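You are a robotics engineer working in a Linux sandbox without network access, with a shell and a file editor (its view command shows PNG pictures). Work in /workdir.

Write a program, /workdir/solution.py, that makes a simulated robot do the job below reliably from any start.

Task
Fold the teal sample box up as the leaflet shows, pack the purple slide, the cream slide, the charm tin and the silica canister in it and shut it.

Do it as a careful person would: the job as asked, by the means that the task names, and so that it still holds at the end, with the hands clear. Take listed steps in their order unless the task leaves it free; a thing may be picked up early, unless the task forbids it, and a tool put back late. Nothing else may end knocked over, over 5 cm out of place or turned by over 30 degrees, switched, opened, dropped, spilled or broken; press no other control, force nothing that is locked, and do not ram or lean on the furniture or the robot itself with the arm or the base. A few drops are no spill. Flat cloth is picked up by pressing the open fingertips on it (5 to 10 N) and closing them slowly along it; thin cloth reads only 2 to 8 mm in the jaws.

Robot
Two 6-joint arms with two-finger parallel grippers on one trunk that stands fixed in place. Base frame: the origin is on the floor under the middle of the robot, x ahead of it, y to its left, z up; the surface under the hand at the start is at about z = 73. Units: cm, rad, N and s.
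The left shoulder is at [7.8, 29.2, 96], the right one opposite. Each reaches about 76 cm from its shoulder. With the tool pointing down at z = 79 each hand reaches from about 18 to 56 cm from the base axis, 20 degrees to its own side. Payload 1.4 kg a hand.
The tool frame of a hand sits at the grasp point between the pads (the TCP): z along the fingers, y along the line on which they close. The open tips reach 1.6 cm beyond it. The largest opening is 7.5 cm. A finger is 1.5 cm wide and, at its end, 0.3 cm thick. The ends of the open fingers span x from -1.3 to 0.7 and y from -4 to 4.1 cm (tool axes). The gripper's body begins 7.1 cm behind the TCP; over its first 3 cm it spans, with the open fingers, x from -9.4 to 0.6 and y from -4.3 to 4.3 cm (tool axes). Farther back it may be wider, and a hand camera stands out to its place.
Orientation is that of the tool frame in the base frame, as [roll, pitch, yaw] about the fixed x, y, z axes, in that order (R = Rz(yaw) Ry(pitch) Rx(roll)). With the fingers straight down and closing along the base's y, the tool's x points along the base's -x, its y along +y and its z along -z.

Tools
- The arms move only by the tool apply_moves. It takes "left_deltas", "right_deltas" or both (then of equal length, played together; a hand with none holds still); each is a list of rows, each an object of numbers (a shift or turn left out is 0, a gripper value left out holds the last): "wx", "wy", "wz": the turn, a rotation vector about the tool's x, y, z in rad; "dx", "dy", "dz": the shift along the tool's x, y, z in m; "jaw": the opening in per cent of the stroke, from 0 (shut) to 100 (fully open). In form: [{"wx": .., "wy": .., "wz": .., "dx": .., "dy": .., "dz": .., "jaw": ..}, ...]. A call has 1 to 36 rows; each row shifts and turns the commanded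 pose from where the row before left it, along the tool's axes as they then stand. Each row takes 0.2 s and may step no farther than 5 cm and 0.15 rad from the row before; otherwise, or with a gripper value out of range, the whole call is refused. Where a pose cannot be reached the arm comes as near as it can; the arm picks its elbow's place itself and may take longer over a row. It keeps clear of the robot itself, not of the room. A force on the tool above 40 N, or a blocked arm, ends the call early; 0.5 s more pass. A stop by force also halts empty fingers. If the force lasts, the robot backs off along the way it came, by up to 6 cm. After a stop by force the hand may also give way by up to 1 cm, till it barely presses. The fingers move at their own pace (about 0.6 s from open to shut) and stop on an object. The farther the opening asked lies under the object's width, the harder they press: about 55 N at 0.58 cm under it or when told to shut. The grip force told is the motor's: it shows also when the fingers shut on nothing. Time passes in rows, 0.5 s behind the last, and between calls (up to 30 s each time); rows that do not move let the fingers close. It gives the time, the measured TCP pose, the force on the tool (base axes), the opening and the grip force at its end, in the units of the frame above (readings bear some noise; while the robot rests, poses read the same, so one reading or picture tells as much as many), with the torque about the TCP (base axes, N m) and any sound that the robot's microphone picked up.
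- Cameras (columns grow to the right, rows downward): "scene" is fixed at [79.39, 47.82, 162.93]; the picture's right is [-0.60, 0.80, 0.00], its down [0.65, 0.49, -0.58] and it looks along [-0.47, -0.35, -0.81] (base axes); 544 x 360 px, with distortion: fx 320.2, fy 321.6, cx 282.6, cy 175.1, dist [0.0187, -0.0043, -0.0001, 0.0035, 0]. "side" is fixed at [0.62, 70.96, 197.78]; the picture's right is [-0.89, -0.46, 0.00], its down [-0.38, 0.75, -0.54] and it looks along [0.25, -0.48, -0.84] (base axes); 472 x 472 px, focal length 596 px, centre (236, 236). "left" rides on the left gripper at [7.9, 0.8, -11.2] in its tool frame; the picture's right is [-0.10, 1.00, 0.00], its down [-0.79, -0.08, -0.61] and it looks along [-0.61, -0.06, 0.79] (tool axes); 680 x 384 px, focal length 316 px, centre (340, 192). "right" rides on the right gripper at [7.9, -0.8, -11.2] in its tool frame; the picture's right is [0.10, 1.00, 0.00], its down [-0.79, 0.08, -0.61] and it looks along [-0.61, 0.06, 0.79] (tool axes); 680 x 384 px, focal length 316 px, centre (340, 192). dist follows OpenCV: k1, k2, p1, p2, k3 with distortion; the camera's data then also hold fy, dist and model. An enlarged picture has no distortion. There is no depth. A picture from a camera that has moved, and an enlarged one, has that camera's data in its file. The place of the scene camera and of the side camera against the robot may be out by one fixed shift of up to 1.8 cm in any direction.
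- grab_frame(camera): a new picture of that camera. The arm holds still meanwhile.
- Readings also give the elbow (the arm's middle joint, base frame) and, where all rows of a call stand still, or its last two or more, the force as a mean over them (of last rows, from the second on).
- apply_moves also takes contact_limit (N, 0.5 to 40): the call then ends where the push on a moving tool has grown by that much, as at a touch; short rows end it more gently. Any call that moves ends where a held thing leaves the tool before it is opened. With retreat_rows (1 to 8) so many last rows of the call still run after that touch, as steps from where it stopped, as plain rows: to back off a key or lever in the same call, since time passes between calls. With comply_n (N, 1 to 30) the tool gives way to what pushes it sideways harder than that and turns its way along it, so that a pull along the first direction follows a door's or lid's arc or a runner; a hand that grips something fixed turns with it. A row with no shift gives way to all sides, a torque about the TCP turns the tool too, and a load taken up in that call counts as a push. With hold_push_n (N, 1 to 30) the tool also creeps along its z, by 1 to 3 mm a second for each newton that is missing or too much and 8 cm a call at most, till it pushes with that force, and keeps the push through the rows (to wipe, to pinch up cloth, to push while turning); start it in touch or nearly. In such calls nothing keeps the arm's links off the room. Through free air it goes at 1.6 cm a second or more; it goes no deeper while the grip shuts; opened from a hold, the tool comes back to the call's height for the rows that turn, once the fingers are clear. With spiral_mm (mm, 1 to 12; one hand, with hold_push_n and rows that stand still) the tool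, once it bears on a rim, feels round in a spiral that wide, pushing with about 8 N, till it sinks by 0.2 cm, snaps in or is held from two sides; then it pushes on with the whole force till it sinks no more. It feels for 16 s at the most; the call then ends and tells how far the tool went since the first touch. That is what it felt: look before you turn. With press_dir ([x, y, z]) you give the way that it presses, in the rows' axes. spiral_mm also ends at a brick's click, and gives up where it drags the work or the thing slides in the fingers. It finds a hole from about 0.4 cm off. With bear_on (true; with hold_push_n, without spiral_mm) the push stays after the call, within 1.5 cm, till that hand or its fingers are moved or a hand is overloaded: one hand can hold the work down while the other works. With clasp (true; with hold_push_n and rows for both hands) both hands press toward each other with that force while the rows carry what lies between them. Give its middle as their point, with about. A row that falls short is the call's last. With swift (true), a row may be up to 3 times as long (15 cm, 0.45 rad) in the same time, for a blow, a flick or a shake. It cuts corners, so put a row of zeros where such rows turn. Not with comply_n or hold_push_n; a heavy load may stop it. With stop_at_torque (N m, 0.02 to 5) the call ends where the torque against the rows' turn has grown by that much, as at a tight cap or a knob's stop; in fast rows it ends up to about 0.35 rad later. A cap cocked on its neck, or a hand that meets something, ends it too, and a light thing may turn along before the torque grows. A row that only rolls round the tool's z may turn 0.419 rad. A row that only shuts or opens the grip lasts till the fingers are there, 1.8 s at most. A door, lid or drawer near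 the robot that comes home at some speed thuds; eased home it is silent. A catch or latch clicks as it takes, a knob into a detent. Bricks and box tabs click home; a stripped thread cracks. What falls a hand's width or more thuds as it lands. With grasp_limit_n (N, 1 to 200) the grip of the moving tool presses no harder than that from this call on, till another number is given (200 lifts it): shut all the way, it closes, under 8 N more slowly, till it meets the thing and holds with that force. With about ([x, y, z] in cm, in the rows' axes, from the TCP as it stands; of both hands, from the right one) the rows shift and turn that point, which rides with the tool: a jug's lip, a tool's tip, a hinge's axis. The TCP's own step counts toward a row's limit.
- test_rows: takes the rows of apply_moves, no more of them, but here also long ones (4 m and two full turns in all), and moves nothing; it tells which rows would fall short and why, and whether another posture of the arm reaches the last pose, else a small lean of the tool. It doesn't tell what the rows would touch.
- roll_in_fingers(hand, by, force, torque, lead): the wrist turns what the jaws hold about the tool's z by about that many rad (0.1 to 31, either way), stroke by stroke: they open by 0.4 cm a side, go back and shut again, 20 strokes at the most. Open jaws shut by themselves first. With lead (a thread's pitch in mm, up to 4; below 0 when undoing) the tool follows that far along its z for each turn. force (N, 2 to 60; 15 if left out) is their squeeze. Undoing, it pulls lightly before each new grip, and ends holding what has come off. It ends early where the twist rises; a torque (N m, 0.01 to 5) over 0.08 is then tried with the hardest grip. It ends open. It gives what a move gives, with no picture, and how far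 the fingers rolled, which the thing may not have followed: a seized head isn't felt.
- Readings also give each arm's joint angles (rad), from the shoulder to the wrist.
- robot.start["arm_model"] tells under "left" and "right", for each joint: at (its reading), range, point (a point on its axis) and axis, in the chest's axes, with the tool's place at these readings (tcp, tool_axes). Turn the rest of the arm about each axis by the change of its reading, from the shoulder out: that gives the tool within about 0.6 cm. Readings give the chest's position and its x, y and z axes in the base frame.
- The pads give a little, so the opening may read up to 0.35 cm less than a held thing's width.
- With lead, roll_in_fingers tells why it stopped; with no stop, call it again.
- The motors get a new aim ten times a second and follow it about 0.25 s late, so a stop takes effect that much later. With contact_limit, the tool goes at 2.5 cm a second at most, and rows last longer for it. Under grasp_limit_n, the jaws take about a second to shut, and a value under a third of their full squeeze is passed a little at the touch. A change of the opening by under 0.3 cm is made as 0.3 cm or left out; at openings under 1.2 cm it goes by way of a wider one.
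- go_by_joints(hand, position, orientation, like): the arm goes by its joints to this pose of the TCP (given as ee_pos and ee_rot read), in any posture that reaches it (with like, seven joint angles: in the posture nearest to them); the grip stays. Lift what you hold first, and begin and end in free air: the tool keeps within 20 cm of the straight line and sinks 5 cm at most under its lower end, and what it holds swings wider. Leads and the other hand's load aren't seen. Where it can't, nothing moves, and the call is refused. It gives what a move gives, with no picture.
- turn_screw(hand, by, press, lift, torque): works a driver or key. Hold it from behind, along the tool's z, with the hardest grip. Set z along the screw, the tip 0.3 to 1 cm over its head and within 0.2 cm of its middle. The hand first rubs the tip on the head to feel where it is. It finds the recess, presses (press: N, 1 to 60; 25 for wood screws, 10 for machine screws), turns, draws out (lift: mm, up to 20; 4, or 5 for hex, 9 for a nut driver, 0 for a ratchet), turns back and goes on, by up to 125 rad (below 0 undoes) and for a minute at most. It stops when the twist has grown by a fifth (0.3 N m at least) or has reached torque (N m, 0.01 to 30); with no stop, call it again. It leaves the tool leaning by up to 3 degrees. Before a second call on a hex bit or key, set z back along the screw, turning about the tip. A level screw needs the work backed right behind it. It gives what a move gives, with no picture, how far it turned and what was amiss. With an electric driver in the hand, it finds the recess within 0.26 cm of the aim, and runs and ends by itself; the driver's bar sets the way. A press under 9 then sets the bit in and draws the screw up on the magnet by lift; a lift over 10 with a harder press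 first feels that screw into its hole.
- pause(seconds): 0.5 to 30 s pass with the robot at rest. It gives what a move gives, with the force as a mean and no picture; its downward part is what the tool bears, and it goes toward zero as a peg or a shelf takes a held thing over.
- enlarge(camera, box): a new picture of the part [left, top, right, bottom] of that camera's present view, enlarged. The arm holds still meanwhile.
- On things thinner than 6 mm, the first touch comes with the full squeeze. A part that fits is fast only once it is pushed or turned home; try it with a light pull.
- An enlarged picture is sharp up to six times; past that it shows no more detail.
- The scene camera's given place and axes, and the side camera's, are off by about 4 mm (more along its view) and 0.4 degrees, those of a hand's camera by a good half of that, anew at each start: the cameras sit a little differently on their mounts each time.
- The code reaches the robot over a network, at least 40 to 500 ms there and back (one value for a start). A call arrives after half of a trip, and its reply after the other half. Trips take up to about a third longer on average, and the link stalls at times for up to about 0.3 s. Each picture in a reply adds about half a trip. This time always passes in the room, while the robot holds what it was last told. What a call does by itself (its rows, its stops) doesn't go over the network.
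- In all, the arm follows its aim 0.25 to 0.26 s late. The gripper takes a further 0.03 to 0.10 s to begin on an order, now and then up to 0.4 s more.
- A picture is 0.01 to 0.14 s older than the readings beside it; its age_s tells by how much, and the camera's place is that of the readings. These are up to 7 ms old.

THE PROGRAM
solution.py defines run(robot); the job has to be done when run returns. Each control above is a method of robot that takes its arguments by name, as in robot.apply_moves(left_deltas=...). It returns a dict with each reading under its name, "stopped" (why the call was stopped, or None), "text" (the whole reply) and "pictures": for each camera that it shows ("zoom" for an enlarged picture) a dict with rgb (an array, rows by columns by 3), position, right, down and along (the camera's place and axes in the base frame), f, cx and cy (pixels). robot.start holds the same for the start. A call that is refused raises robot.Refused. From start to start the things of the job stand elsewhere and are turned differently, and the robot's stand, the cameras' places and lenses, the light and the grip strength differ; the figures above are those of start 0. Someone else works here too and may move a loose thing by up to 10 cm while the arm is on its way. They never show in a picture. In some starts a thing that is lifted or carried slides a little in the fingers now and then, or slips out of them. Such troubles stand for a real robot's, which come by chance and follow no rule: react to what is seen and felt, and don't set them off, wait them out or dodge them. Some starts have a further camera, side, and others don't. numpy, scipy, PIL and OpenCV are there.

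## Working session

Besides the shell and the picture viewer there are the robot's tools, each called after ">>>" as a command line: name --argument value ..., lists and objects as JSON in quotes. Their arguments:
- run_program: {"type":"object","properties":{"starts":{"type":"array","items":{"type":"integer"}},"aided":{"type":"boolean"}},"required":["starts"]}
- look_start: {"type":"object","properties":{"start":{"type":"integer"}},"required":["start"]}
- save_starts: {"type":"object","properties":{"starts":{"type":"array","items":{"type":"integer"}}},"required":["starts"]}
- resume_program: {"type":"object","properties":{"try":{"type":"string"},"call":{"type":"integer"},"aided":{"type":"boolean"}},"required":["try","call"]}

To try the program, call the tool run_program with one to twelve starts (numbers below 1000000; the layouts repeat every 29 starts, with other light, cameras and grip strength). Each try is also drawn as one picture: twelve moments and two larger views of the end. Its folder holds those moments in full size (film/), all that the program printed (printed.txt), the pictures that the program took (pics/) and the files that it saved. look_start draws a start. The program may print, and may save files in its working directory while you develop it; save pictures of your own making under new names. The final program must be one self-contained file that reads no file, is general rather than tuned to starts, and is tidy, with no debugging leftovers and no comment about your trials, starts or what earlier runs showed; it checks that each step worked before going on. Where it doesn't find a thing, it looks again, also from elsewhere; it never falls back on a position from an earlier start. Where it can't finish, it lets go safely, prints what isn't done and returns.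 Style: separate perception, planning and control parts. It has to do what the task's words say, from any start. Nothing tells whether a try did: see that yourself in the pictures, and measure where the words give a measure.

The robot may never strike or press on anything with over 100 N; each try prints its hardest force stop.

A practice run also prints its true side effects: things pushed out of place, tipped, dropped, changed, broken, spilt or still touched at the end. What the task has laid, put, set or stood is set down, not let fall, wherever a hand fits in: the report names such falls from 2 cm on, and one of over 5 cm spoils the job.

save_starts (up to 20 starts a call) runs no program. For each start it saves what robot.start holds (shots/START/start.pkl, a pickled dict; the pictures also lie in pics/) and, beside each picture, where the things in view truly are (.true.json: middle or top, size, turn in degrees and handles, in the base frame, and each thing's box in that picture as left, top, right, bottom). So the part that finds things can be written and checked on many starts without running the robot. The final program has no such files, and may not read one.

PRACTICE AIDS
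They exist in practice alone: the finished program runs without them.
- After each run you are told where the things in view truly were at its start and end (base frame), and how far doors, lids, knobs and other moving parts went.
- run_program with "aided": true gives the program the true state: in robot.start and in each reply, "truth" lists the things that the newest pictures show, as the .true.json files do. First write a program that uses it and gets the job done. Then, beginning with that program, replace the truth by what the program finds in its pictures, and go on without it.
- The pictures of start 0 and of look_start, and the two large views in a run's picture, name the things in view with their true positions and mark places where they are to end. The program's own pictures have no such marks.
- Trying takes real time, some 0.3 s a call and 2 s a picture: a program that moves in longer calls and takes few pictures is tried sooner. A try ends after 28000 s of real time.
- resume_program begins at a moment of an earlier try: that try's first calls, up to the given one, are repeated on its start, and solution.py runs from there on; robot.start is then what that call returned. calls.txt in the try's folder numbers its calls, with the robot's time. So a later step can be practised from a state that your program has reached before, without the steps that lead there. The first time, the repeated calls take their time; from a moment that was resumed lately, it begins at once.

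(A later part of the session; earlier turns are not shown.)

```bash
cd /workdir && cat src/b_perception.py
```

```text
# ======================================================================================================
# Perception: pictures
# ======================================================================================================

def sampled(image, pixels):
    u, v = np.moveaxis(pixels.astype(np.float32), -1, 0)
    return cv2.remap(image, u, v, cv2.INTER_LINEAR, borderMode=cv2.BORDER_REPLICATE)


def read_pose(reading, hand):
    return pose(reading[hand + "_ee_pos"], Rotation.from_euler("xyz", reading[hand + "_ee_rot"]).as_matrix())


def camera_pose(picture):
    axes = Rotation.from_matrix(np.stack([picture[key] for key in ("right", "down", "along")], 1))
    return pose(picture["position"], axes.as_matrix())


class View:
    """A hand camera's picture, its pose (axes: right, down, along) and the arms' readings."""

    def __init__(self, camera, picture, joints, openings):
        self.camera, self.joints, self.openings = camera, dict(joints), dict(openings)
        self.rgb, self.focal = picture["rgb"], picture["f"]
        self.centre = np.array([picture["cx"], picture["cy"]]) - 0.5
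        if "dist" in picture:
            lens, ideal = (np.array([[self.focal, 0, self.centre[0]], [0, fy, self.centre[1]], [0, 0, 1]])
                           for fy in (picture["fy"], self.focal))
            self.rgb = cv2.undistort(self.rgb, lens, np.array(picture["dist"], float), None, ideal)
        self.told = self.pose = camera_pose(picture)
        self.size = np.array(self.rgb.shape[1::-1])
        red, green, blue = np.moveaxis(cv2.GaussianBlur(self.rgb.astype(np.float32), (0, 0), 0.7), -1, 0)
        self.teal = np.minimum(green, 1.15 * blue) - red
        self.tint = self.teal / (green + 20)
        self.hidden = self.blank_mask()

    @cached_property
    def tones(self):
        return Tones(self)

    def shrunk(self, factor):
        small = copy.copy(self)
        small.focal, small.centre = self.focal / factor, self.centre / factor
        small.rgb, small.tint, small.hidden = (image[::factor, ::factor] for image in (self.rgb, self.tint, self.hidden))
        return small

    def blank_mask(self):
        return np.zeros(self.rgb.shape[:2], np.uint8)

    def local(self, points):
        return moved(inverse(self.pose), points)

    def pixels(self, points):
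        local = self.local(points)
        return local[..., :2] / np.maximum(local[..., 2:], 0.5) * self.focal + self.centre

    def shows(self, points, border=4):
        pixels = self.pixels(points)
        return (self.local(points)[..., 2] > 3) & ((pixels > border) & (pixels < self.size - 1 - border)).all(-1)

    def on_level(self, pixels, z):
        """Where the rays through these pixels meet a level plane."""
        slopes = (np.asarray(pixels, float) - self.centre) / self.focal
        rays = slopes @ self.pose[:3, :2].T + self.pose[:3, 2]
        return self.pose[:3, 3] + rays * (z - self.pose[2, 3]) / rays[..., 2:]

    def paint(self, mask, corners, value=1):
        """Fills a polygon in space, as far as it lies before the camera."""
        local, kept = self.local(corners), []
        for a, b in zip(local, np.roll(local, -1, 0)):
            if a[2] >= 1:
                kept.append(a)
            if (a[2] >= 1) != (b[2] >= 1):
                kept.append(a + (b - a) * (1 - a[2]) / (b[2] - a[2]))
        if len(kept) > 2:
            kept = np.array(kept)
            pixels = kept[:, :2] / kept[:, 2:] * self.focal + self.centre
            cv2.fillPoly(mask, [np.round(pixels * 8).astype(np.int32)], value, cv2.LINE_8, 3)

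    def hide(self, points):
        """Marks the hull of these points as hiding what lies behind."""
        points = points[self.local(points)[:, 2] > 0.7]
        if len(points) > 2:
            cv2.fillConvexPoly(self.hidden, cv2.convexHull(self.pixels(points).astype(np.int32)), 1)


def finger_corners(opening, side):
    return np.array([(x, side * (opening / 2 + y), z) for x, y, z in (
        (0.4, -0.1, 1.7), (-1.3, -0.1, 1.7), (0.4, 0.4, 1.7), (-1.3, 0.4, 1.7), (0.6, -0.1, -7),
        (0.6, 2.7, -6), (0.6, 2.7, -8), (-9, 2.7, -7), (-9, -0.1, -7))])


PALM_CORNERS = np.array(list(itertools.product((0.8, -9.4), (-5.5, 5.5), (-6.6, -10))), float)
BALL = unit([p for p in itertools.product((-1, 0, 1), repeat=3) if any(p)])


def hide_arms(view, belief):
    view.hidden[:] = 0
    for hand, arm in belief.arms.items():
        tool, joints, _ = arm.chain(belief.actual(hand, view.joints[hand]))
        for side in (1, -1):
            view.hide(moved(tool, finger_corners(view.openings[hand], side)))
        view.hide(moved(tool, PALM_CORNERS))
        if hand != view.camera:
            links = [*joints[1:5], moved(tool, (-4.4, 0, -10)), moved(tool, (8.5, 0, -12.5))]
            for a, b, radius in zip(links, links[1:], (6, 6, 5.5, 5.5, 4)):
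                view.hide(np.vstack([a + radius * BALL, b + radius * BALL]))
    view.hidden = cv2.dilate(view.hidden, np.ones((7, 7), np.uint8))


# ======================================================================================================
# Perception: the edges of the box
# ======================================================================================================

def blank_chart():
    """The flat blank drawn in millimetres, each panel with its number from 1 on."""
    chart = np.zeros((700, 700), np.uint8)
    for i, panel in enumerate(PANELS.values()):
        cv2.fillPoly(chart, [np.round(panel.outline * 10 + 350).astype(np.int32)], i + 1)
    return chart


def panel_at(points):
    """The index of the panel at points of the flat blank; -1 beside it."""
    u, v = np.clip(np.round(points[:, :2] * 10 + 350), 0, 699).astype(int).T
    return CHART[v, u].astype(int) - 1


def rim_samples():
    rims = [edge_samples(panel.outline, 0.5) for panel in PANELS.values()]
    owners = np.concatenate([np.full(len(points), i) for i, (points, _) in enumerate(rims)])
    return *map(np.vstack, zip(*rims)), owners


CHART = blank_chart()
RIM_POINTS, RIM_DIRECTIONS, RIM_OWNERS = rim_samples()
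RIM_IS_CUT = panel_at(RIM_POINTS + 0.3 * RIM_DIRECTIONS[:, ::-1] * (1, -1)) < 0
RIM_IS_CUT |= np.isin(RIM_OWNERS, [i for i, name in enumerate(PANELS) if "ear" in name]) & (abs(RIM_POINTS[:, 1]) > 7.4)
MOVED_BY = np.array([[crease in creases_under(name) for crease in CREASES] for name in PANELS])


@dataclass
class Edges:
    """Points at which the box's teal ends in a picture, with their panels and their outward normals (pixels)."""
    points: np.ndarray
    owners: np.ndarray
    normals: np.ndarray


def covered(box, eye, points):
    """Whether a panel lies between the eye and each point."""
    hits = np.zeros(len(points), bool)
    for i, name in enumerate(PANELS):
        to_panel = inverse(box.frames[name])
        start, rays = moved(to_panel, eye), (points - eye) @ to_panel[:3, :3].T
        share = (CARD * (start[2] > 0) - start[2]) / (rays[:, 2] + 1e-9)
        hits |= (share > 0) & (share < 0.992) & (panel_at(start + share[:, None] * rays) == i)
    return hits


def silhouette(view, box):
    mask = view.blank_mask()
    for name, panel in PANELS.items():
        view.paint(mask, moved(box.frames[name], lifted(panel.outline, CARD / 2)))
    return mask


def outline(view, box, inside=True):
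    """The box's silhouette, rounded at the creases, and inside of it the card's cut edges, which are brown."""
    eye = view.pose[:3, 3]
    middles, along, outward, front = np.zeros((4, len(RIM_POINTS), 3))
    for i, name in enumerate(PANELS):
        frame, own = box.frames[name], RIM_OWNERS == i
        middles[own], along[own] = moved(frame, lifted(RIM_POINTS[own], CARD / 2)), RIM_DIRECTIONS[own] @ frame[:3, :2].T
        outward[own], front[own] = np.cross(along[own], frame[:3, 2]), frame[:3, 2] * np.sign((eye - frame[:3, 3]) @ frame[:3, 2])
    rays = unit(middles - eye)
    aside = unit(np.cross(along, rays))
    aside *= np.sign((aside * outward).sum(1, keepdims=True))
    points = middles + CARD / 2 * np.where(RIM_IS_CUT[:, None], front, aside)
    pixels = view.pixels(middles)
    normals = unit((view.pixels(middles + 0.05 * along) - pixels)[:, ::-1] * (1, -1) + 1e-9)
    normals *= np.sign(((view.pixels(middles + 0.05 * aside) - pixels) * normals).sum(1, keepdims=True))
    cut = RIM_IS_CUT & (((pixels - view.pixels(points)) * normals).sum(1) > 0.8) & inside
    across = sampled(silhouette(view, box), pixels[:, None] + normals[:, None] * np.array([-2.5, 2.5, 4, 5.5])[:, None])
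    kept = view.shows(points) & (across[:, 0] > 0) & (cut | ~across[:, 1:].any(1)) & ((rays * front).sum(1) < -0.1)
    kept &= sampled(view.hidden, pixels[None])[0] == 0
    if inside:
        kept[kept] = ~(covered(box, eye, middles[kept]) & across[kept, 1:].any(1))
    return Edges(points[kept], RIM_OWNERS[kept], normals[kept])


def edge_offsets(view, edges, reach):
    """How far out (pixels) the step from teal to something else lies at each point, and if there is one."""
    if not len(edges.points):
        return np.zeros(0), np.zeros(0, bool)
    steps = np.arange(-reach - 3, reach + 3.01, 0.5)
    pixels = view.pixels(edges.points)[:, None] + edges.normals[:, None] * steps[:, None]
    teal, tint, hidden = (sampled(image, pixels) for image in (view.teal, view.tint, view.hidden))
    inner, outer, steps = tint[:, :-8], np.minimum(tint[:, 6:-2], tint[:, 8:]), steps[4:-4]
    drop = np.where((inner > 0.17) & (outer < 0.6 * inner) & (hidden[:, 8:] == 0), teal[:, 2:-6] - teal[:, 6:-2], 0)
    best = np.argmax(np.cbrt(np.maximum(drop - 3, 0)) * (1 - 0.5 * abs(steps) / (reach + 1)), 1).clip(1, len(steps) - 2)
    for _ in range(3):
        a, b, c = (drop[np.arange(len(best)), best + k] for k in (-1, 0, 1))
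        best = (best + (c > b) - (a > b) * 1).clip(1, len(steps) - 2)
    a, b, c = (drop[np.arange(len(best)), best + k] for k in (-1, 0, 1))
    return steps[best] + 0.5 * np.clip(0.5 * (a - c) / np.minimum(a - 2 * b + c, -1e-6), -1, 1), b > 6


def agreement(view, box):
    """Counts the edge points that the picture bears out, less those that it does not."""
    offsets, found = edge_offsets(view, outline(view, box), 5)
    return (found * np.exp(-(offsets / 3) ** 2) - 0.4).sum()


def mismatch(view, box):
    """The teal that joins the box's silhouette from outside, and what is not teal within it, as shares of its area."""
    small = view.shrunk(2)
    drawn, teal = silhouette(small, box), (small.tint > 0.2) & (small.hidden == 0)
    within, beyond = (cv2.erode(mask, np.ones((7, 7))) > small.hidden for mask in (drawn, 1 - drawn))
    patches = cv2.connectedComponents(cv2.erode(teal.astype(np.uint8), np.ones((3, 3))))[1]
    joined = np.isin(patches, patches[within]) & (patches > 0)
    return np.array([(joined & beyond).sum(), (within & ~teal).sum()]) / (within.sum() + 500)


def climbed(score, state, strides):
    """The best score and state that hill climbing finds; a state is an x and a y, followed by angles."""
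    best, steps = score(state), np.diag([1, 1] + [5] * (len(state) - 2))
    for stride in strides:
        for _ in range(4 + 2 * len(state)):
            tries = state + stride * np.vstack([steps, -steps])
            scores = [score(attempt) for attempt in tries]
            if max(scores) <= best:
                break
            best, state = max(scores), tries[np.argmax(scores)]
    return best, state


def likeliest_box(view, box, loose, anywhere):
    """The box that covers the most teal, with the loose creases at any angle: near its last place, or anywhere."""
    small = view.shrunk(4)
    worth = np.where(small.tint > 0.17, 1.0, -1.0) * (small.hidden == 0)

    def shaped(state):
        return (box.folded(dict(zip(loose, state[3:]))) if loose else box).at(state[:3])

    def score(state):
        return worth[silhouette(small, shaped(state)) > 0].sum()

    if anywhere:
        places = np.array(list(itertools.product((34, 42, 50), (-12, 0, 12), range(0, 360, 20))), float)
    else:
        places = place_of(box.place) + list(itertools.product((-7, 0, 7), (-7, 0, 7), (-20, 0, 20)))
    guesses = sorted((np.r_[place, [box.angles[name] for name in loose]] for place in places), key=score, reverse=True)
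    rough = max((climbed(score, guess, (3, 1.5)) for guess in guesses[:10 if anywhere else 4]), key=lambda result: result[0])
    return shaped(climbed(score, rough[1], (0.8, 0.4))[1])


# ======================================================================================================
# Perception: one Kalman filter for the errors of arms and cameras and for the state of the box
# ======================================================================================================

PLAY = np.radians([0.12, 0.15, 0.15, 0.3, 0.3, 0.3])
PLAY_RANGE = 0.8


@dataclass
class Fit:
    """A state that suits a picture, the panels of the edge points sought in it, and which of them were there."""
    mean: np.ndarray
    cov: np.ndarray
    box: Box
    owners: np.ndarray
    fitting: np.ndarray

    def share(self):
        return self.fitting.sum() / max(1, len(self.fitting))

    def score(self):
        return (self.fitting - 0.4).sum()

    def shows(self, name):
        """Whether the edges that hang on this crease were made out."""
        fitting = self.fitting[MOVED_BY[self.owners, CREASES.index(name)]]
        return fitting.sum() >= max(7, 0.7 * len(fitting))

    def is_sound(self, view):
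        """Whether most edges were found, and the areas agree too; an open box may show samples."""
        spill, holes = mismatch(view, self.box)
        shut = self.box.angles["back"] + self.box.angles["lid"] > 150
        return self.share() > 0.65 and self.fitting.sum() > 15 and spill < 0.1 and holes < (0.12 if shut else 0.5)


class Belief:
    """Holds each joint's fixed offset and its changing play, the cameras' mounts, and the box."""

    def __init__(self, start):
        self.arms = {hand: Kinematics(start, hand) for hand in HANDS}
        self.cameras = {hand: inverse(read_pose(start, hand)) @ camera_pose(start["pictures"][hand]) for hand in HANDS}
        spreads = {"place": (50, 50, 90), "creases": [0.3] * len(CREASES)}
        for hand in HANDS:
            spreads[hand, "offset"] = np.radians([1.2, 1.5, 1.7, 2.2, 2, 2])
            spreads[hand, "play"] = PLAY
            spreads[hand, "mount"] = [0.2] * 3 + [0.005] * 3
        ends = np.cumsum([len(spread) for spread in spreads.values()])
        self.slots = {key: slice(end - len(spreads[key]), end) for key, end in zip(spreads, ends)}
        self.mean = np.zeros(ends[-1])
        self.cov = np.diag(np.concatenate(list(spreads.values())) ** 2)
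        self.last_joints = {hand: np.zeros(6) for hand in HANDS}

    def __getitem__(self, key):
        return self.mean[self.slots[key]]

    @property
    def box(self):
        return Box(flat_pose(*self["place"]), dict(zip(CREASES, self["creases"])))

    def nearness(self, hand, joints):
        """How much of the play that was seen last still holds at these joints."""
        distance = np.linalg.norm(joints - self.last_joints[hand], axis=-1, keepdims=True)
        return np.exp(-(distance / PLAY_RANGE) ** 2)

    def joint_errors(self, hand, joints):
        return self[hand, "offset"] + self[hand, "play"] * self.nearness(hand, joints) + self.arms[hand].sag(joints)

    def actual(self, hand, joints):
        return joints + self.joint_errors(hand, joints)

    def forget(self, index, spread, value=None):
        """Sets entries anew, with no tie to what was known."""
        index = np.atleast_1d(np.arange(len(self.mean))[index])
        self.cov[index] = self.cov[:, index] = 0
        self.cov[index, index] = np.square(spread)
        if value is not None:
            self.mean[index] = value

    def expect(self, angles, spread):
        for name, angle in angles.items():
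            self.forget(self.slots["creases"].start + CREASES.index(name), spread, angle)

    def spread(self, name):
        return math.sqrt(np.diag(self.cov)[self.slots["creases"]][CREASES.index(name)])

    def doubtful(self):
        return [name for name in CREASES if self.spread(name) > 3]

    def loosen(self, key, spread):
        slot = self.slots[key]
        self.cov[slot, slot] += np.diag(np.square(spread))

    def carry_play(self, hand, joints):
        slot, kept = self.slots[hand, "play"], self.nearness(hand, joints)[0]
        self.mean[slot] *= kept
        self.cov[slot] *= kept
        self.cov[:, slot] *= kept
        self.loosen((hand, "play"), PLAY * math.sqrt(1.05 - kept ** 2))
        self.last_joints[hand] = joints

    def locate(self, view):
        """Sets the view's camera pose; returns how it shifts and turns with each entry of the state."""
        hand, slopes = view.camera, np.zeros((6, len(self.mean)))
        arm, joints, mount = self.arms[hand], self.actual(hand, view.joints[hand]), self[hand, "mount"]
        view.pose = arm.tool(joints) @ inverse(arm.tool(view.joints[hand])) @ view.told @ pose(mount[:3], turned(mount[3:]))
        for part in ("offset", "play"):
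            slopes[:, self.slots[hand, part]] = arm.jacobian(joints, view.pose[:3, 3])
        slopes[:, self.slots[hand, "mount"]] = np.kron(np.eye(2), view.pose[:3, :3])
        return slopes

    def edge_slopes(self, view, box, edges, camera_slopes):
        """How each edge point moves along its normal with each entry of the state."""
        local, points = view.local(edges.points), edges.points
        depthwise = -(edges.normals * local[:, :2]).sum(1) / local[:, 2]
        gradient = (np.c_[edges.normals, depthwise] * view.focal / local[:, 2:]) @ view.pose[:3, :3].T
        slopes = -np.c_[gradient, np.cross(points - view.pose[:3, 3], gradient)] @ camera_slopes

        def turning(point, axis):
            return np.radians(np.cross(points - point, gradient) @ axis)

        slopes[:, self.slots["place"]] = np.c_[gradient[:, :2], turning(box.place[:3, 3], EZ)]
        folds = np.stack([turning(*box.crease(name)) for name in CREASES], 1)
        slopes[:, self.slots["creases"]] = folds * MOVED_BY[edges.owners]
        return slopes

    def fit(self, view, guess, reaches):
        """Iterated update from a first guess, with edges sought ever nearer; changes nothing yet."""
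        prior, root = self.mean, np.linalg.cholesky(self.cov + 1e-12 * np.eye(len(self.mean)))
        whitened = np.linalg.solve(root, guess - prior)
        for reach in reaches:
            self.mean = prior + root @ whitened
            box, camera_slopes = self.box, self.locate(view)
            edges = outline(view, box, inside=reach <= 8)
            offsets, found = edge_offsets(view, edges, reach)
            slopes, step = self.edge_slopes(view, box, edges, camera_slopes) @ root, 0 * whitened
            for scale in max(0.5, reach / 5) * np.array([2, 2, 1, 1, 1, 1]):
                weights = found / (12 * (scale ** 2 + (offsets - slopes @ step) ** 2))
                information = slopes.T @ (slopes * weights[:, None]) + np.eye(len(prior))
                step = np.linalg.solve(information, slopes.T @ (weights * offsets) - whitened)
            whitened = whitened + step
        self.mean = prior + root @ whitened
        self.locate(view)
        fit = Fit(self.mean, root @ np.linalg.solve(information, root.T), self.box, edges.owners,
                  found & (abs(offsets - slopes @ step) < 1.1 + 0.05 * view.focal / view.local(edges.points)[:, 2]))
        self.mean = prior
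        return fit

    def with_best_angle(self, view, fit, name):
        """A guess with one crease at the angle that suits the picture best."""
        index = self.slots["creases"].start + CREASES.index(name)
        expected, spread = self.mean[index], math.sqrt(self.cov[index, index])
        angles = np.arange(max(-40 if "ear" in name else 0, expected - 3 * spread), min(130, expected + 3 * spread), 2.5)
        guess = fit.mean.copy()
        guess[index] = max(angles, key=lambda angle: agreement(view, fit.box.folded({name: angle}))
                           - ((angle - expected) / spread) ** 2 / 2)
        return guess

    def best_fit(self, view, guess):
        """Fits the whole, then each crease that is in doubt; None if the picture does not bear the result out."""
        fit = max((self.fit(view, guess, (30, 20, 12, 8, 8, 5, 3)[first:]) for first in (0, 2, 3)), key=Fit.score)
        for name in self.doubtful():
            fit = self.fit(view, self.with_best_angle(view, fit, name), (5, 3))
        fit = self.fit(view, fit.mean, (3,))
        return fit if fit.is_sound(view) else None

    def update(self, view, anywhere=False):
        """Takes a hand camera's picture in, if the box can be made out in it; returns the fit or None."""
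        self.carry_play(view.camera, view.joints[view.camera])
        self.loosen("creases", [np.clip(abs(angle) / 25, 0.1, 1) * (self.spread(name) < 2.5) for name, angle in self.box.angles.items()])
        self.locate(view)
        hide_arms(view, self)
        fit = None if anywhere else self.best_fit(view, self.mean)
        if not fit or fit.share() < 0.8:
            self.locate(view)
            guess, known = self.mean.copy(), self.cov.copy()
            likeliest = likeliest_box(view, self.box, [name for name in CREASES if self.spread(name) > 6], anywhere)
            guess[:3 + len(CREASES)] = *place_of(likeliest.place), *likeliest.angles.values()
            guess[2] = self.mean[2] + wrapped(guess[2] - self.mean[2])
            self.loosen("place", (50, 50, 500) if anywhere else (5, 5, 15))
            elsewhere, self.cov = self.best_fit(view, guess), known
            if elsewhere and elsewhere.share() > 0.8 and elsewhere.score() > (1.3 * fit.score() if fit else 0) + 12:
                fit = elsewhere
        if fit:
            unseen = {name: (self.box.angles[name], self.spread(name)) for name in self.doubtful() if not fit.shows(name)}
            self.mean, self.cov = fit.mean, fit.cov
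            for name, (angle, spread) in unseen.items():
                self.expect({name: angle}, spread)
        self.locate(view)
        return fit


# ======================================================================================================
# Perception: the samples and the table
# ======================================================================================================

class Tones:
    """Which pixels of a view show the bare table, and which the samples' colours."""

    def __init__(self, view):
        red, green, blue = np.moveaxis(np.log(cv2.GaussianBlur(view.rgb.astype(np.float32), (0, 0), 1) + 4), -1, 0)
        shade = np.dstack([red - green, blue - green, green])
        brown = (abs(shade[..., :2] - (0.21, -0.23)) < 0.12).all(-1) & (view.hidden == 0)
        shade -= np.median(shade[brown], 0) if brown.any() else (0.21, -0.23, 4.7)
        plain = (abs(shade) < (0.06, 0.07, 0.6)).all(-1) & brown
        sums = cv2.blur(np.dstack([shade, 1 + 0 * red]) * plain[..., None], (161, 161))
        redness, blueness, brightness = np.moveaxis(shade - sums[..., :3] / (sums[..., 3:] + 0.02), -1, 0)
        self.bare = (abs(redness) < 0.065) & (abs(blueness) < 0.085) & (brightness < 0.3)
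        rosy = (redness > 0.15) & (blueness > 0.17) & (blueness < redness + 0.2)
        self.purple = (blueness > 0.33) & (redness > -0.25) & (brightness < 0.4) & ~rosy
        self.pale = ~self.bare & (redness > -0.3) & (abs(blueness - 0.15) < 0.27) & (brightness > -0.2) & ~self.purple | rosy
        self.pink = self.pale & (redness > -0.08) & (blueness > 0.17)


def figure(view, sample):
    """The sample's silhouette in a view; of the tin only the top, since its side mirrors the table."""
    mask = view.blank_mask()
    for part in sample.parts:
        shown = part[part[:, 2] > 0] if sample.parts is TIN else part
        pixels = view.pixels(moved(flat_pose(*sample.place), shown))
        cv2.fillConvexPoly(mask, cv2.convexHull(np.round(pixels * 8).astype(np.int32)), 1, cv2.LINE_8, 3)
    return mask


def blob_places(view, coloured, sample):
    """First guesses from the patches of a sample's colour that have about its size."""
    count, labels, stats, _ = cv2.connectedComponentsWithStats(cv2.erode(coloured.astype(np.uint8), np.ones((3, 3))))
    for i in np.flatnonzero(stats[1:, cv2.CC_STAT_AREA] > 25) + 1:
        points = view.on_level(np.argwhere(labels == i)[::3, ::-1], TABLE + 1.8)
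        spreads, axes = np.linalg.eigh(np.cov(points[:, :2].T))
        length = 4 * math.sqrt(spreads[1])
        if view.local(points)[:, 2].min() > 5 and (7 < length < 19 if sample.is_slide else 1.5 < length < 6):
            yield np.array([*points.mean(0)[:2], heading(axes[:, 1]) + 90])


def sightings(view, box, sample):
    """The places at which a view may show the sample, each with its credibility from 0 to 1."""
    tones, visible = view.tones, view.hidden == 0
    coloured = (tones.purple if "purple" in sample.name else tones.pale) & visible
    worth = (2 * coloured.astype(np.float32) - 1) * visible
    ground = tones.bare | (silhouette(view, box) > 0) & ~coloured

    def score(place):
        mask = figure(view, sample.at(place))
        return cv2.mean(worth, mask)[0] * cv2.countNonZero(mask)

    guesses = list(blob_places(view, coloured, sample))
    if sample.place is not None and view.shows(sample.cloud()).mean() > 0.5:
        guesses.append(sample.place)
    for guess in guesses:
        fits = [climbed(score, guess + (0, 0, turn), (0.8, 0.3, 0.1)) for turn in ((0, 180) if sample.is_slide else (0,))]
        seen = sample.at(max(fits, key=lambda fit: fit[0])[1] * (1, 1, sample.is_slide))
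        mask, cloud = figure(view, seen), seen.cloud()
        shown = view.shows(cloud) & (sampled(view.hidden, view.pixels(cloud)[None])[0] == 0)
        distance = cv2.distanceTransform(1 - mask, cv2.DIST_L2, 3) * view.local(cloud)[:, 2].mean() / view.focal
        inside, ring = (mask > 0) & visible, (distance > 0.3) & (distance < 1.2) & visible
        if shown.mean() > 0.5 and inside.any() and ring.any():
            pink = tones.pink[inside].mean()
            hue = 0.6 + 0.4 * pink if sample.parts is TIN else 1 - 0.7 * pink
            yield shown.mean() * coloured[inside].mean() * ground[ring].mean() * hue, seen


def best_sighting(views, box, sample, plausible):
    """The sample where the views agree on it most, or None."""
    found = [(weight, seen) for view in views for weight, seen in sightings(view, box, sample)
             if weight > 0.55 and plausible(seen)]

    def support(sighting):
        return sighting[0] + sum(weight ** 2 for weight, seen in found if seen.distance(sighting[1]) < 3)

    return max(found, key=support)[1] if found else None


CELL = 0.5
CELLS = np.stack(np.meshgrid(np.arange(5, 95, CELL), np.arange(-80, 80, CELL), [TABLE], indexing="ij"), -1)[:, :, 0]


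def cells_near(points, distance):
    return cKDTree(points[:, :2]).query(CELLS[..., :2], distance_upper_bound=distance)[0] < distance


class Table:
    """The table's near edge and right end, and what stands on it besides the things of the job."""

    def __init__(self, views, known):
        seen = bare = 0
        for view in views:
            pixels = view.pixels(CELLS)
            shown = view.shows(CELLS, 0) & (sampled(view.hidden, pixels) == 0) & (unit(view.pose[:3, 3] - CELLS)[..., 2] > 0.45)
            seen, bare = seen + shown, bare + shown * sampled(view.tones.bare.astype(np.uint8), pixels)
        share, known = bare / np.maximum(seen, 1), cells_near(known, 2)
        worth = np.where(seen > 0, 2 * share - 1, -0.05) * ~known * (CELLS[..., :2] < (62, 35)).all(-1)
        self.frame = self.corner(worth * ((worth > 0) | (np.cumsum(worth > 0.9, 0) < 12)))
        taken = (share < 0.25) & (seen > 0) & ~known & (self.inset(CELLS) > 2)
        taken = cv2.morphologyEx(taken.astype(np.uint8), cv2.MORPH_OPEN, np.ones((7, 7))) > 0
        self.obstacles = self.relief(taken)
        self.free = CELLS[(seen > 0) & ~taken & (self.inset(CELLS) > 0)]

    @staticmethod
    def corner(worth):
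        """The frame whose first quadrant takes in the most worth."""
        def best(yaw):
            local = CELLS[..., :2].reshape(-1, 2) @ rotation(EZ, yaw)[:2, :2]
            bins = np.arange(5, 75, CELL), np.arange(-85, 70, CELL)
            sums = np.histogram2d(*local.T, bins, weights=worth.ravel())[0][::-1, ::-1].cumsum(0).cumsum(1)[::-1, ::-1]
            i, j = np.unravel_index(sums.argmax(), sums.shape)
            return sums.max(), flat_pose(0, 0, yaw) @ pose((bins[0][i], bins[1][j], 0))

        return max(map(best, np.arange(-5, 5.1, 0.5)), key=lambda result: result[0])[1]

    def relief(self, taken):
        """Points on the obstacles: what stands at the back is taken to be tall and to lean away, the rest to be low."""
        behind = moved(inverse(self.frame), CELLS)[..., 0] > 37
        low = taken & (np.cumsum(taken & ~behind, 0) > 0) & (np.cumsum(np.diff(taken, axis=0, prepend=0) > 0, 0) == 1)
        heights = np.where(low, 7, np.minimum(2 * CELL * np.cumsum(taken & ~low, 0), 35))
        rim = taken & (cv2.erode(taken.astype(np.uint8), np.ones((3, 3))) == 0)
        points = CELLS + heights[..., None] * EZ
        return np.vstack([points[::4, ::4][taken[::4, ::4]], points[rim][::3], CELLS[rim & low][::3] + 3 * EZ])

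    def inset(self, points):
        """How far points lie in from the table's edges."""
        return moved(inverse(self.frame), points)[..., :2].min(-1)
```

```bash
cd /workdir && cat src/a_geometry.py src/d_control.py
```

```text
"""Folds the teal sample box, packs the four samples into it and shuts it.

Parts: geometry (frames, the box, the arms), perception, planning, control and the task itself.
Lengths are in cm, forces in N; angles are in degrees except for joint angles and rotation vectors.
"""
import contextlib
import copy
import itertools
import math
import re
from dataclasses import dataclass, replace
from functools import cached_property, partial

import cv2
import numpy as np
from scipy.spatial import cKDTree
from scipy.spatial.transform import Rotation

HANDS = ("left", "right")
TABLE = 73.0
EX, EY, EZ = np.eye(3)


class Unfinished(Exception):
    """A step could not be brought to its end."""


def other(hand):
    return HANDS[1 - HANDS.index(hand)]


# ======================================================================================================
# Geometry: frames
# ======================================================================================================

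def unit(v):
    v = np.asarray(v, float)
    return v / np.linalg.norm(v, axis=-1, keepdims=True)


def sin(degrees):
    return np.sin(np.radians(degrees))


def cos(degrees):
    return np.cos(np.radians(degrees))


def wrapped(degrees):
    return (degrees + 180) % 360 - 180


def turned(vector):
    """Rotation matrix of a rotation vector."""
    return cv2.Rodrigues(np.array(vector, float))[0]


def turn_vector(R):
    return Rotation.from_matrix(R).as_rotvec()


def rotation(axis, degrees):
    return turned(unit(axis) * math.radians(degrees))


def pose(position=(0, 0, 0), R=np.eye(3)):
    T = np.eye(4)
    T[:3, :3], T[:3, 3] = R, position
    return T


def inverse(T):
    return pose(-T[:3, :3].T @ T[:3, 3], T[:3, :3].T)


def moved(T, points):
    return np.asarray(points, float) @ T[:3, :3].T + T[:3, 3]


def swung(point, axis, degrees):
    """The motion that turns things about a line."""
    R = rotation(axis, degrees)
    return pose(point - R @ point, R)


def shifted(T, by):
    return pose(T[:3, 3] + by, T[:3, :3])


def between(A, B, share):
    turn = turn_vector(A[:3, :3].T @ B[:3, :3])
    return pose(A[:3, 3] + (B[:3, 3] - A[:3, 3]) * share, A[:3, :3] @ turned(turn * share))


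def gap(A, B):
    """Distance and angle (rad) between two poses."""
    return np.linalg.norm(B[:3, 3] - A[:3, 3]), np.linalg.norm(turn_vector(A[:3, :3].T @ B[:3, :3]))


def flat_pose(x, y, yaw):
    return pose((x, y, TABLE), rotation(EZ, yaw))


def heading(v):
    return math.degrees(math.atan2(v[1], v[0]))


def place_of(T):
    """The x, y and yaw of a level pose."""
    return np.array([*T[:2, 3], heading(T[:, 0])])


def toward(degrees):
    return np.array([cos(degrees), sin(degrees), 0.0])


def tool_axes(z, x):
    """Orientation with the fingers along z and the camera's side as near to x as can be."""
    z = unit(z)
    x = unit(x - z * (z @ x))
    return np.stack([x, np.cross(z, x), z], 1)


def tool_pose(point, R, at):
    """Pose of the tool whose own point `at` lies on `point`."""
    return pose(point - R @ at, R)


# ======================================================================================================
# Geometry: the box. Its frame lies under the middle of the base, x along the front wall, y to the lid.
# ======================================================================================================

CARD = 0.25
RIM = 6.15
HALF_LENGTH, HALF_WIDTH = 10.65, 7.65


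@dataclass
class Panel:
    """A panel of the flat blank; it folds up about `axis` through `hinge`, which lie on its parent."""
    parent: str
    hinge: tuple
    axis: tuple
    outline: np.ndarray


def blank_panels():
    def symmetric(*half):
        return np.array([*half, *((-x, y) for x, y in reversed(half))])

    def mirrored(points, sx, sy=1):
        return (np.array(points) * (sx, sy))[::sx * sy]

    panels = {
        "base": Panel("", (0, 0), (0, 0), symmetric((10.65, -7.65), (10.65, 7.65))),
        "front": Panel("base", (0, -7.65), (-1, 0), symmetric((10.75, -13.575), (10.75, -8.2), (10.65, -7.65))),
        "top": Panel("front", (0, -13.575), (-1, 0), symmetric((10.38, -14.225), (10.38, -13.575))),
        "inner": Panel("top", (0, -14.225), (-1, 0), symmetric(
            (4.15, -19.83), (4.35, -20.1), (7.35, -20.1), (7.55, -19.83), (10.08, -19.83), (10.38, -14.225))),
        "back": Panel("base", (0, 7.65), (1, 0), symmetric((10.65, 7.65), (10.65, 13.575))),
        "lid": Panel("back", (0, 13.575), (1, 0), symmetric((10.21, 13.575), (10.21, 27.87))),
        "flap": Panel("lid", (0, 27.87), (1, 0), symmetric((9.7, 27.87), (8.45, 32.87))),
    }
    side = [(10.65, -7.33), (16.56, -7.33), (16.56, 7.33), (10.65, 7.33)]
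    ear = [(10.93, 7.33), (16.38, 7.33), (16.38, 11.3), (15.38, 13.27), (10.93, 13.27)]
    wing = [(10.21, 14.25), (11.2, 14.45), (12.2, 15.1), (13.2, 16.25), (14.2, 17.8), (15.22, 19.8),
            (15.22, 25.2), (10.21, 27.2)]
    for s, sign in ((1, "+"), (-1, "-")):
        panels["side" + sign] = Panel("base", (10.65 * s, 0), (0, -s), mirrored(side, s))
        panels["front ear" + sign] = Panel("side" + sign, (13.65 * s, -7.33), (-1, 0), mirrored(ear, s, -1))
        panels["back ear" + sign] = Panel("side" + sign, (13.65 * s, 7.33), (1, 0), mirrored(ear, s))
        panels["wing" + sign] = Panel("lid", (10.21 * s, 22.0), (0, -s), mirrored(wing, s))
    return panels


PANELS = blank_panels()
CREASES = [name for name in PANELS if name != "base"]


def creases_under(name):
    """The creases that move a panel, its own first."""
    return [] if name == "base" else [name] + creases_under(PANELS[name].parent)


def edge_samples(outline, step):
    """Points along a polygon, and the direction of the edge at each."""
    points, directions = [], []
    for a, b in zip(outline, np.roll(outline, -1, 0)):
        count = int(np.linalg.norm(b - a) / step)
        points += [a + (b - a) * (i + 0.5) / count for i in range(count)]
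        directions += [unit(b - a)] * count
    return np.array(points), np.array(directions)


def surface_samples(outline):
    low, high = outline.min(0), outline.max(0)
    grid = itertools.product(np.arange(low[0] + 1, high[0], 1.8), np.arange(low[1] + 1, high[1], 1.8))
    contour = outline.astype(np.float32)
    inside = [p for p in grid if cv2.pointPolygonTest(contour, p, False) > 0]
    return np.vstack([outline, edge_samples(outline, 0.8)[0], np.reshape(inside, (-1, 2))])


def lifted(points, z):
    return np.c_[points, np.full(len(points), z)]


SURFACES = {name: lifted(surface_samples(panel.outline), CARD / 2) for name, panel in PANELS.items()}


class Box:
    """The box at one moment: where it lies and how far each crease is folded."""

    def __init__(self, place, angles=None):
        self.place = place
        self.angles = {name: 0.0 for name in CREASES} | (angles or {})
        self.frames = {"base": place}
        for name in CREASES:
            panel = PANELS[name]
            fold = swung(np.array([*panel.hinge, CARD / 2]), (*panel.axis, 0), self.angles[name])
            self.frames[name] = self.frames[panel.parent] @ fold

    def folded(self, angles):
        return Box(self.place, self.angles | angles)

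    def at(self, place):
        """The same shape at another place (x, y, yaw)."""
        box = copy.copy(self)
        box.place = flat_pose(*place)
        box.frames = {name: box.place @ inverse(self.place) @ frame for name, frame in self.frames.items()}
        return box

    def point(self, x, y, z=0.0, on="base"):
        return moved(self.frames[on], (x, y, z))

    def direction(self, v, on="base"):
        return self.frames[on][:3, :3] @ v

    def crease(self, name):
        """A point on a crease and its axis."""
        panel = PANELS[name]
        return self.point(*panel.hinge, CARD / 2, panel.parent), self.direction((*panel.axis, 0), panel.parent)

    def fold_axes(self, name):
        """A point on a crease, its axis, the way the unfolded panel points, and the parent's inner normal."""
        point, axis = self.crease(name)
        up = self.direction(EZ, PANELS[name].parent)
        return point, axis, np.cross(up, axis), up

    def cloud(self, without=()):
        return np.vstack([moved(self.frames[name], SURFACES[name]) for name in PANELS if name not in without])


# ======================================================================================================
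# Geometry: the samples, each made of convex parts. A slide's toe points along its y.
# ======================================================================================================

def sole(*stations):
    """A piece of a slide's sole, from its (y, left edge, right edge) at some stations."""
    return np.array([(x, y, z) for y, *edges in stations for x in edges for z in (0.2, 1.5)])


def disc(radius, z):
    return np.array([(radius * cos(angle), radius * sin(angle), z) for angle in range(0, 360, 20)])


SLIDE = [sole((-6.7, -0.4, 0.4), (-6.3, -1.35, 1.3), (-5.5, -1.8, 1.8), (-4.2, -1.95, 1.9), (-2, -1.85, 1.95)),
         sole((-2, -1.85, 1.95), (0, -2.0, 2.15), (2, -2.35, 2.55)),
         sole((2, -2.35, 2.55), (4.2, -2.3, 2.5), (5.5, -1.9, 2.0), (6.3, -1.3, 1.2), (6.7, -0.2, 0.2)),
         np.array([(half * cos(angle), y, 1.5 + rise * sin(angle))
                   for y, half, rise in ((-1.15, 2.2, 2.8), (3.7, 2.5, 1.1)) for angle in range(0, 181, 30)])]
TIN, CANISTER = ([np.vstack([disc(radius, 0), disc(radius, height)])] for radius, height in ((1.75, 2.2), (1.2, 3.0)))


@dataclass
class Sample:
    name: str
    parts: list
    radius: float  # round its spine
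    slot: tuple  # its place in the box: toward the robot, and toward the lid
    place: np.ndarray = None  # x, y, yaw

    @property
    def is_slide(self):
        return self.parts is SLIDE

    def at(self, place):
        return replace(self, place=np.array(place, float))

    def spine(self):
        return moved(flat_pose(*self.place), np.outer(np.linspace(-4.3, 4.3, 5) * self.is_slide, EY))

    def room(self, points):
        """Its least distance from points, seen from above."""
        return np.linalg.norm(self.spine()[:, None, :2] - points[:, :2], axis=-1).min(initial=99) - self.radius

    def distance(self, sample):
        return np.linalg.norm(self.place[:2] - sample.place[:2])

    def cloud(self):
        points = np.vstack(self.parts)
        return moved(flat_pose(*self.place), np.vstack([points, points * (0.5, 0.8, 1)]))


SAMPLES = [Sample("purple slide", SLIDE, 2.4, (-2.3, -2.1)), Sample("cream slide", SLIDE, 2.4, (-2.3, 4.0)),
           Sample("charm tin", TIN, 1.75, (7.3, -2.0)), Sample("silica canister", CANISTER, 1.2, (7.5, 3.0))]


# ======================================================================================================
# Geometry: the arms
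# ======================================================================================================

FINGER_TIP = 1.6
FULL_OPENING = 7.5
MOTOR_GIVE = 1 / np.array([80, 80, 80, 10, 10, 10])  # rad per N m, seen in the readings
LINK_GIVE = np.radians([0, 0.05, 0.1, 0.6, 0.6, 0.3])  # rad per N m, hidden from the readings


def about(axis, angles):
    """Rotation matrices about the x, y or z axis (0, 1, 2) for an array of angles (rad)."""
    R = np.zeros(np.shape(angles) + (3, 3))
    i, j = (axis + 1) % 3, (axis + 2) % 3
    R[..., axis, axis] = 1
    R[..., i, i] = R[..., j, j] = np.cos(angles)
    R[..., j, i] = np.sin(angles)
    R[..., i, j] = -np.sin(angles)
    return R


class Kinematics:
    """An arm in closed form: a swivel, three pitch joints in one plane, a wrist yaw and a roll.

    Joint values count from the stretched, level arm. All methods take arrays of joints or poses too.
    """

    def __init__(self, start, hand):
        model = start["arm_model"][hand]
        used = [i for i, (low, high) in enumerate(model["range"]) if high > low]
        chest = pose(start["chest position"], np.array(start["chest axes"]).T)
        points = moved(chest, np.array(model["point"])[used])
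        axes = unit(np.array(model["axis"])[used] @ chest[:3, :3].T)
        tool = chest @ pose(model["tcp"], Rotation.from_matrix(np.array(model["tool_axes"]).T).as_matrix())

        wrist = points[5] + axes[5] * ((points[4] - points[5]) @ axes[5])
        self.foot = points[0] * (1, 1, 0)
        swivel = math.radians(heading(wrist - self.foot))
        plane = (np.array([*points[1:4], wrist]) - self.foot) @ about(2, swivel)
        self.shoulder = plane[0] * (1, 0, 1)
        links = np.diff(plane, axis=0)
        self.lengths = np.hypot(links[:, 0], links[:, 2])
        pitches = np.arctan2(-links[:, 2], links[:, 0])
        R = about(2, swivel) @ about(1, pitches[2])
        fingers = tool[:3, 2] @ R
        yaw = math.atan2(fingers[1], fingers[0])
        self.flange = inverse(pose(wrist, R @ about(2, yaw))) @ tool

        joints = np.array([swivel, *np.diff(pitches, prepend=0), yaw, 0])
        signs = np.sign((self.chain(joints)[2] * axes).sum(1))
        travel = np.array(model["range"])[used] - np.array(model["at"])[used, None]
        self.low, self.high = np.sort(joints[:, None] + signs[:, None] * travel, axis=1).T

    def chain(self, q):
        """The tool's pose, a point on each joint's axis, and the axes."""
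        swivel = about(2, q[..., 0])
        points = [self.foot + 0 * swivel[..., 0], self.foot + swivel @ self.shoulder]
        for length, pitch in zip(self.lengths, np.moveaxis(np.cumsum(q[..., 1:4], -1), -1, 0)):
            link = swivel @ about(1, pitch)
            points.append(points[-1] + length * link[..., 0])
        T = np.zeros(q.shape[:-1] + (4, 4))
        T[..., :3, :3] = link @ about(2, q[..., 4]) @ about(0, q[..., 5])
        T[..., :3, 3], T[..., 3, 3] = points[-1], 1
        axes = [swivel[..., 2], *[swivel[..., 1]] * 3, link[..., 2], T[..., :3, 0]]
        return T @ self.flange, np.stack(points + points[-1:], -2), np.stack(axes, -2)

    def tool(self, q):
        return self.chain(q)[0]

    def solve(self, T):
        """Joints for a pose, and the margin (rad) to the nearest limit: below zero it is out of reach."""
        T = T @ inverse(self.flange)
        wrist = T[..., :3, 3] - self.foot
        swivel = np.arctan2(wrist[..., 1], wrist[..., 0])
        R = about(2, -swivel) @ T[..., :3, :3]
        pitch = np.arctan2(-R[..., 2, 0], R[..., 0, 0])
        yaw = np.arcsin(np.clip(R[..., 1, 0], -1, 1))
        rest = about(2, -yaw) @ about(1, -pitch) @ R
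        roll = np.arctan2(rest[..., 2, 1], rest[..., 1, 1])
        upper, fore, hand = self.lengths
        out = np.hypot(wrist[..., 0], wrist[..., 1]) - self.shoulder[0] - hand * np.cos(pitch)
        up = wrist[..., 2] - self.shoulder[2] + hand * np.sin(pitch)
        span = np.hypot(out, up)
        elbow = np.arccos(np.clip((span ** 2 - upper ** 2 - fore ** 2) / (2 * upper * fore), -1, 1))
        shoulder = np.arctan2(-up, out) - np.arctan2(fore * np.sin(elbow), upper + fore * np.cos(elbow))
        q = np.stack([swivel, shoulder, elbow, pitch - shoulder - elbow, yaw, roll], -1)
        middle = (self.low + self.high) / 2
        q = (q - middle + np.pi) % (2 * np.pi) - np.pi + middle
        margin = np.minimum(q - self.low, self.high - q).min(-1)
        return q, np.minimum(margin, (upper + fore - 0.5 - span) / 8)

    def jacobian(self, q, point):
        """Motion of a point that rides on the tool (3 rows) and turn of the tool (3 rows), per joint."""
        _, points, axes = self.chain(q)
        return np.vstack([np.cross(axes, point - points).T, axes.T])

    def torques(self, q, at, force):
        """Joint torques (N m) of a force at a point given in the tool's frame."""
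        T, points, axes = self.chain(q)
        point = (T[..., :3, :3] @ np.asarray(at, float)[..., None])[..., 0] + T[..., :3, 3]
        moments = np.cross(point[..., None, :] - points, np.asarray(force, float)[..., None, :])
        return (moments * axes).sum(-1) / 100

    def sag(self, q):
        """How far the gripper's weight bends the links."""
        return LINK_GIVE * self.torques(q, (-4.4, 0, -10), -9 * EZ)


# ======================================================================================================
# Control
# ======================================================================================================

MOST_ROWS = 36


def row_between(A, B):
    step = inverse(A) @ B
    values = (*step[:3, 3] / 100, *turn_vector(step[:3, :3]))
    return dict(zip(("dx", "dy", "dz", "wx", "wy", "wz"), map(float, values)))


def legs(starts, goals, pace):
    """For each hand the poses from its start to its goal, in as many even steps as the slowest needs."""
    gaps = [gap(starts[hand], goals[hand]) for hand in goals]
    count = max(math.ceil(max(distance / pace, angle / min(0.145, 0.04 * pace), 1)) for distance, angle in gaps)
    return [{hand: between(starts[hand], goals[hand], (i + 1) / count) for hand in goals} for i in range(count)]


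class Stopped(Exception):
    """A move ended early."""


class Arms:
    """Turns aims into rows, and keeps track of what is commanded and what is read."""

    def __init__(self, robot, belief):
        self.robot, self.belief = robot, belief
        self.grips = dict.fromkeys(HANDS, FULL_GRIP)
        self.carrying = dict.fromkeys(HANDS, False)
        self.clicks = 0
        self.take(robot.start)
        self.commands = dict(self.poses)
        self.told_openings = dict(self.openings)

    def take(self, reading):
        self.reading = reading
        self.clicks += str(reading.get("heard")).count("click")
        self.poses = {hand: read_pose(reading, hand) for hand in HANDS}
        self.joints = {hand: self.belief.arms[hand].solve(self.poses[hand])[0] for hand in HANDS}
        self.openings = {hand: reading[hand + "_gripper_width"] for hand in HANDS}

    def tool(self, hand):
        """Where the tool truly is."""
        return self.belief.arms[hand].tool(self.belief.actual(hand, self.joints[hand]))

    def view(self, camera):
        picture = self.robot.grab_frame(camera=camera)["pictures"][camera]
        return View(camera, picture, self.joints, self.openings)

    def trailing(self, hand, aim):
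        """How far the tool trails an aim along its push, and how far one more newton would bring it."""
        arm, way = self.belief.arms[hand], unit(aim.push)
        joints = self.belief.actual(hand, self.joints[hand])
        levers = arm.torques(joints, aim.at, way)
        tool = arm.tool(joints - LINK_GIVE * arm.torques(joints, aim.at, aim.push))
        return (moved(aim.pose, aim.at) - moved(tool, aim.at)) @ way, 100 * levers ** 2 @ (MOTOR_GIVE + LINK_GIVE)

    def follow(self, hand, aims):
        """Takes the aims in turn; at those that are felt, the push is fitted to what the card needs."""
        extra, batch = 0.0, []
        for aim in aims:
            if not (aim.feel and np.any(aim.push)):
                batch.append(aim)
            else:
                planned = np.linalg.norm(aim.push)
                aim = replace(aim, push=max(planned + extra, 0.1) * unit(aim.push))
                self.pass_through({hand: batch + [aim]})
                lag, give = self.trailing(hand, aim)
                extra, batch = np.clip(extra + 0.7 * lag / give, -0.8 * planned, 8), []
        if batch:
            self.pass_through({hand: batch})

    def pass_through(self, aims):
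        """Takes the hands through equally long lists of aims, in step; the first hand's set pace and grip."""
        goals = {hand: self.belief.arms[hand].tool(commanded_joints(self.belief, hand, aims[hand])[0]) for hand in aims}
        for grip, leading in itertools.groupby(enumerate(next(iter(aims.values()))), lambda item: item[1].grip):
            path, last = [], self.commands
            for i, aim in leading:
                goal, openings = {hand: goals[hand][i] for hand in aims}, {hand: aims[hand][i].opening for hand in aims}
                path += [(poses, openings) for poses in legs(last, goal, aim.pace) + [goal] * aim.wait]
                last = goal
            self.play(path, grip)

    def play(self, path, grip):
        """Plays a path of (poses, openings). Card that slides out of the fingers does not end it.

        A stop makes both arms go slack, so a hand that holds the box down has to lean on it anew.
        """
        while path:
            wanted = dict(self.commands)
            why = self.send(path[:MOST_ROWS], grip)
            if not why:
                path = path[MOST_ROWS:]
                continue
            row = re.search(r"row (\d+)", why)
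            if "left the tool" not in why or not row or any(self.carrying[hand] for hand in path[0][0]):
                raise Stopped(why)
            path = path[min(int(row.group(1)), len(path) - 1):]
            for goals in ({hand: wanted[hand] for hand in HANDS if hand not in path[0][0]}, path[0][0]):
                if goals:
                    self.send([(poses, self.told_openings | path[0][1]) for poses in legs(self.commands, goals, 3)], None)

    def send(self, path, grip):
        """One call of the robot; returns why it ended early, if it did."""
        arguments = {}
        for hand in path[0][0]:
            rows = arguments[hand + "_deltas"] = []
            for poses, openings in path:
                rows.append(row_between(self.commands[hand], poses[hand]))
                if len(rows) == 1 or openings[hand] != self.told_openings[hand]:
                    rows[-1]["jaw"] = float(np.clip(100 * openings[hand] / FULL_OPENING, 0, 100))
                self.commands[hand], self.told_openings[hand] = poses[hand], openings[hand]
            if grip not in (None, self.grips[hand]):
                arguments["grasp_limit_n"] = self.grips[hand] = grip
        self.take(self.robot.apply_moves(**arguments))
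        why = self.reading["stopped"] or ("out of reach" if "out of reach" in self.reading["text"] else None)
        if why:
            self.commands = dict(self.poses)
        return why

    def travel(self, hand, poses, aim):
        """Takes a hand through free air to an aim."""
        aims = [Aim(T, aim.opening, pace=4, grip=aim.grip) for T in poses]
        self.follow(hand, aims[:-1] + [replace(aim, pace=2.5, wait=2)])
        distance, angle = gap(self.commands[hand], self.poses[hand])
        if distance > 0.6 or angle > 0.025:
            self.commands[hand] = self.poses[hand]
            self.follow(hand, [replace(aim, wait=2)])

    def set_fingers(self, hand, opening):
        if abs(opening - self.told_openings[hand]) > 0.5:
            self.play([({hand: self.commands[hand]}, {hand: opening})] * 4, FULL_GRIP)

    def allows(self, paths):
        """Asks the robot whether the hands can take these poses, one after the other, with the fingers as they are."""
        total = sum(len(path) for path in paths.values())
        rows, done = {}, 0
        for hand, path in paths.items():
            poses = [self.commands[hand], *path]
            moves = [row_between(a, b) for a, b in zip(poses, poses[1:])]
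            rows[hand + "_deltas"] = [{"dx": 0.0}] * done + moves + [{"dx": 0.0}] * (total - done - len(moves))
            done += len(moves)
        try:
            return not any("fall short" in key for key in self.robot.test_rows(**rows))
        except self.robot.Refused:
            return False
```

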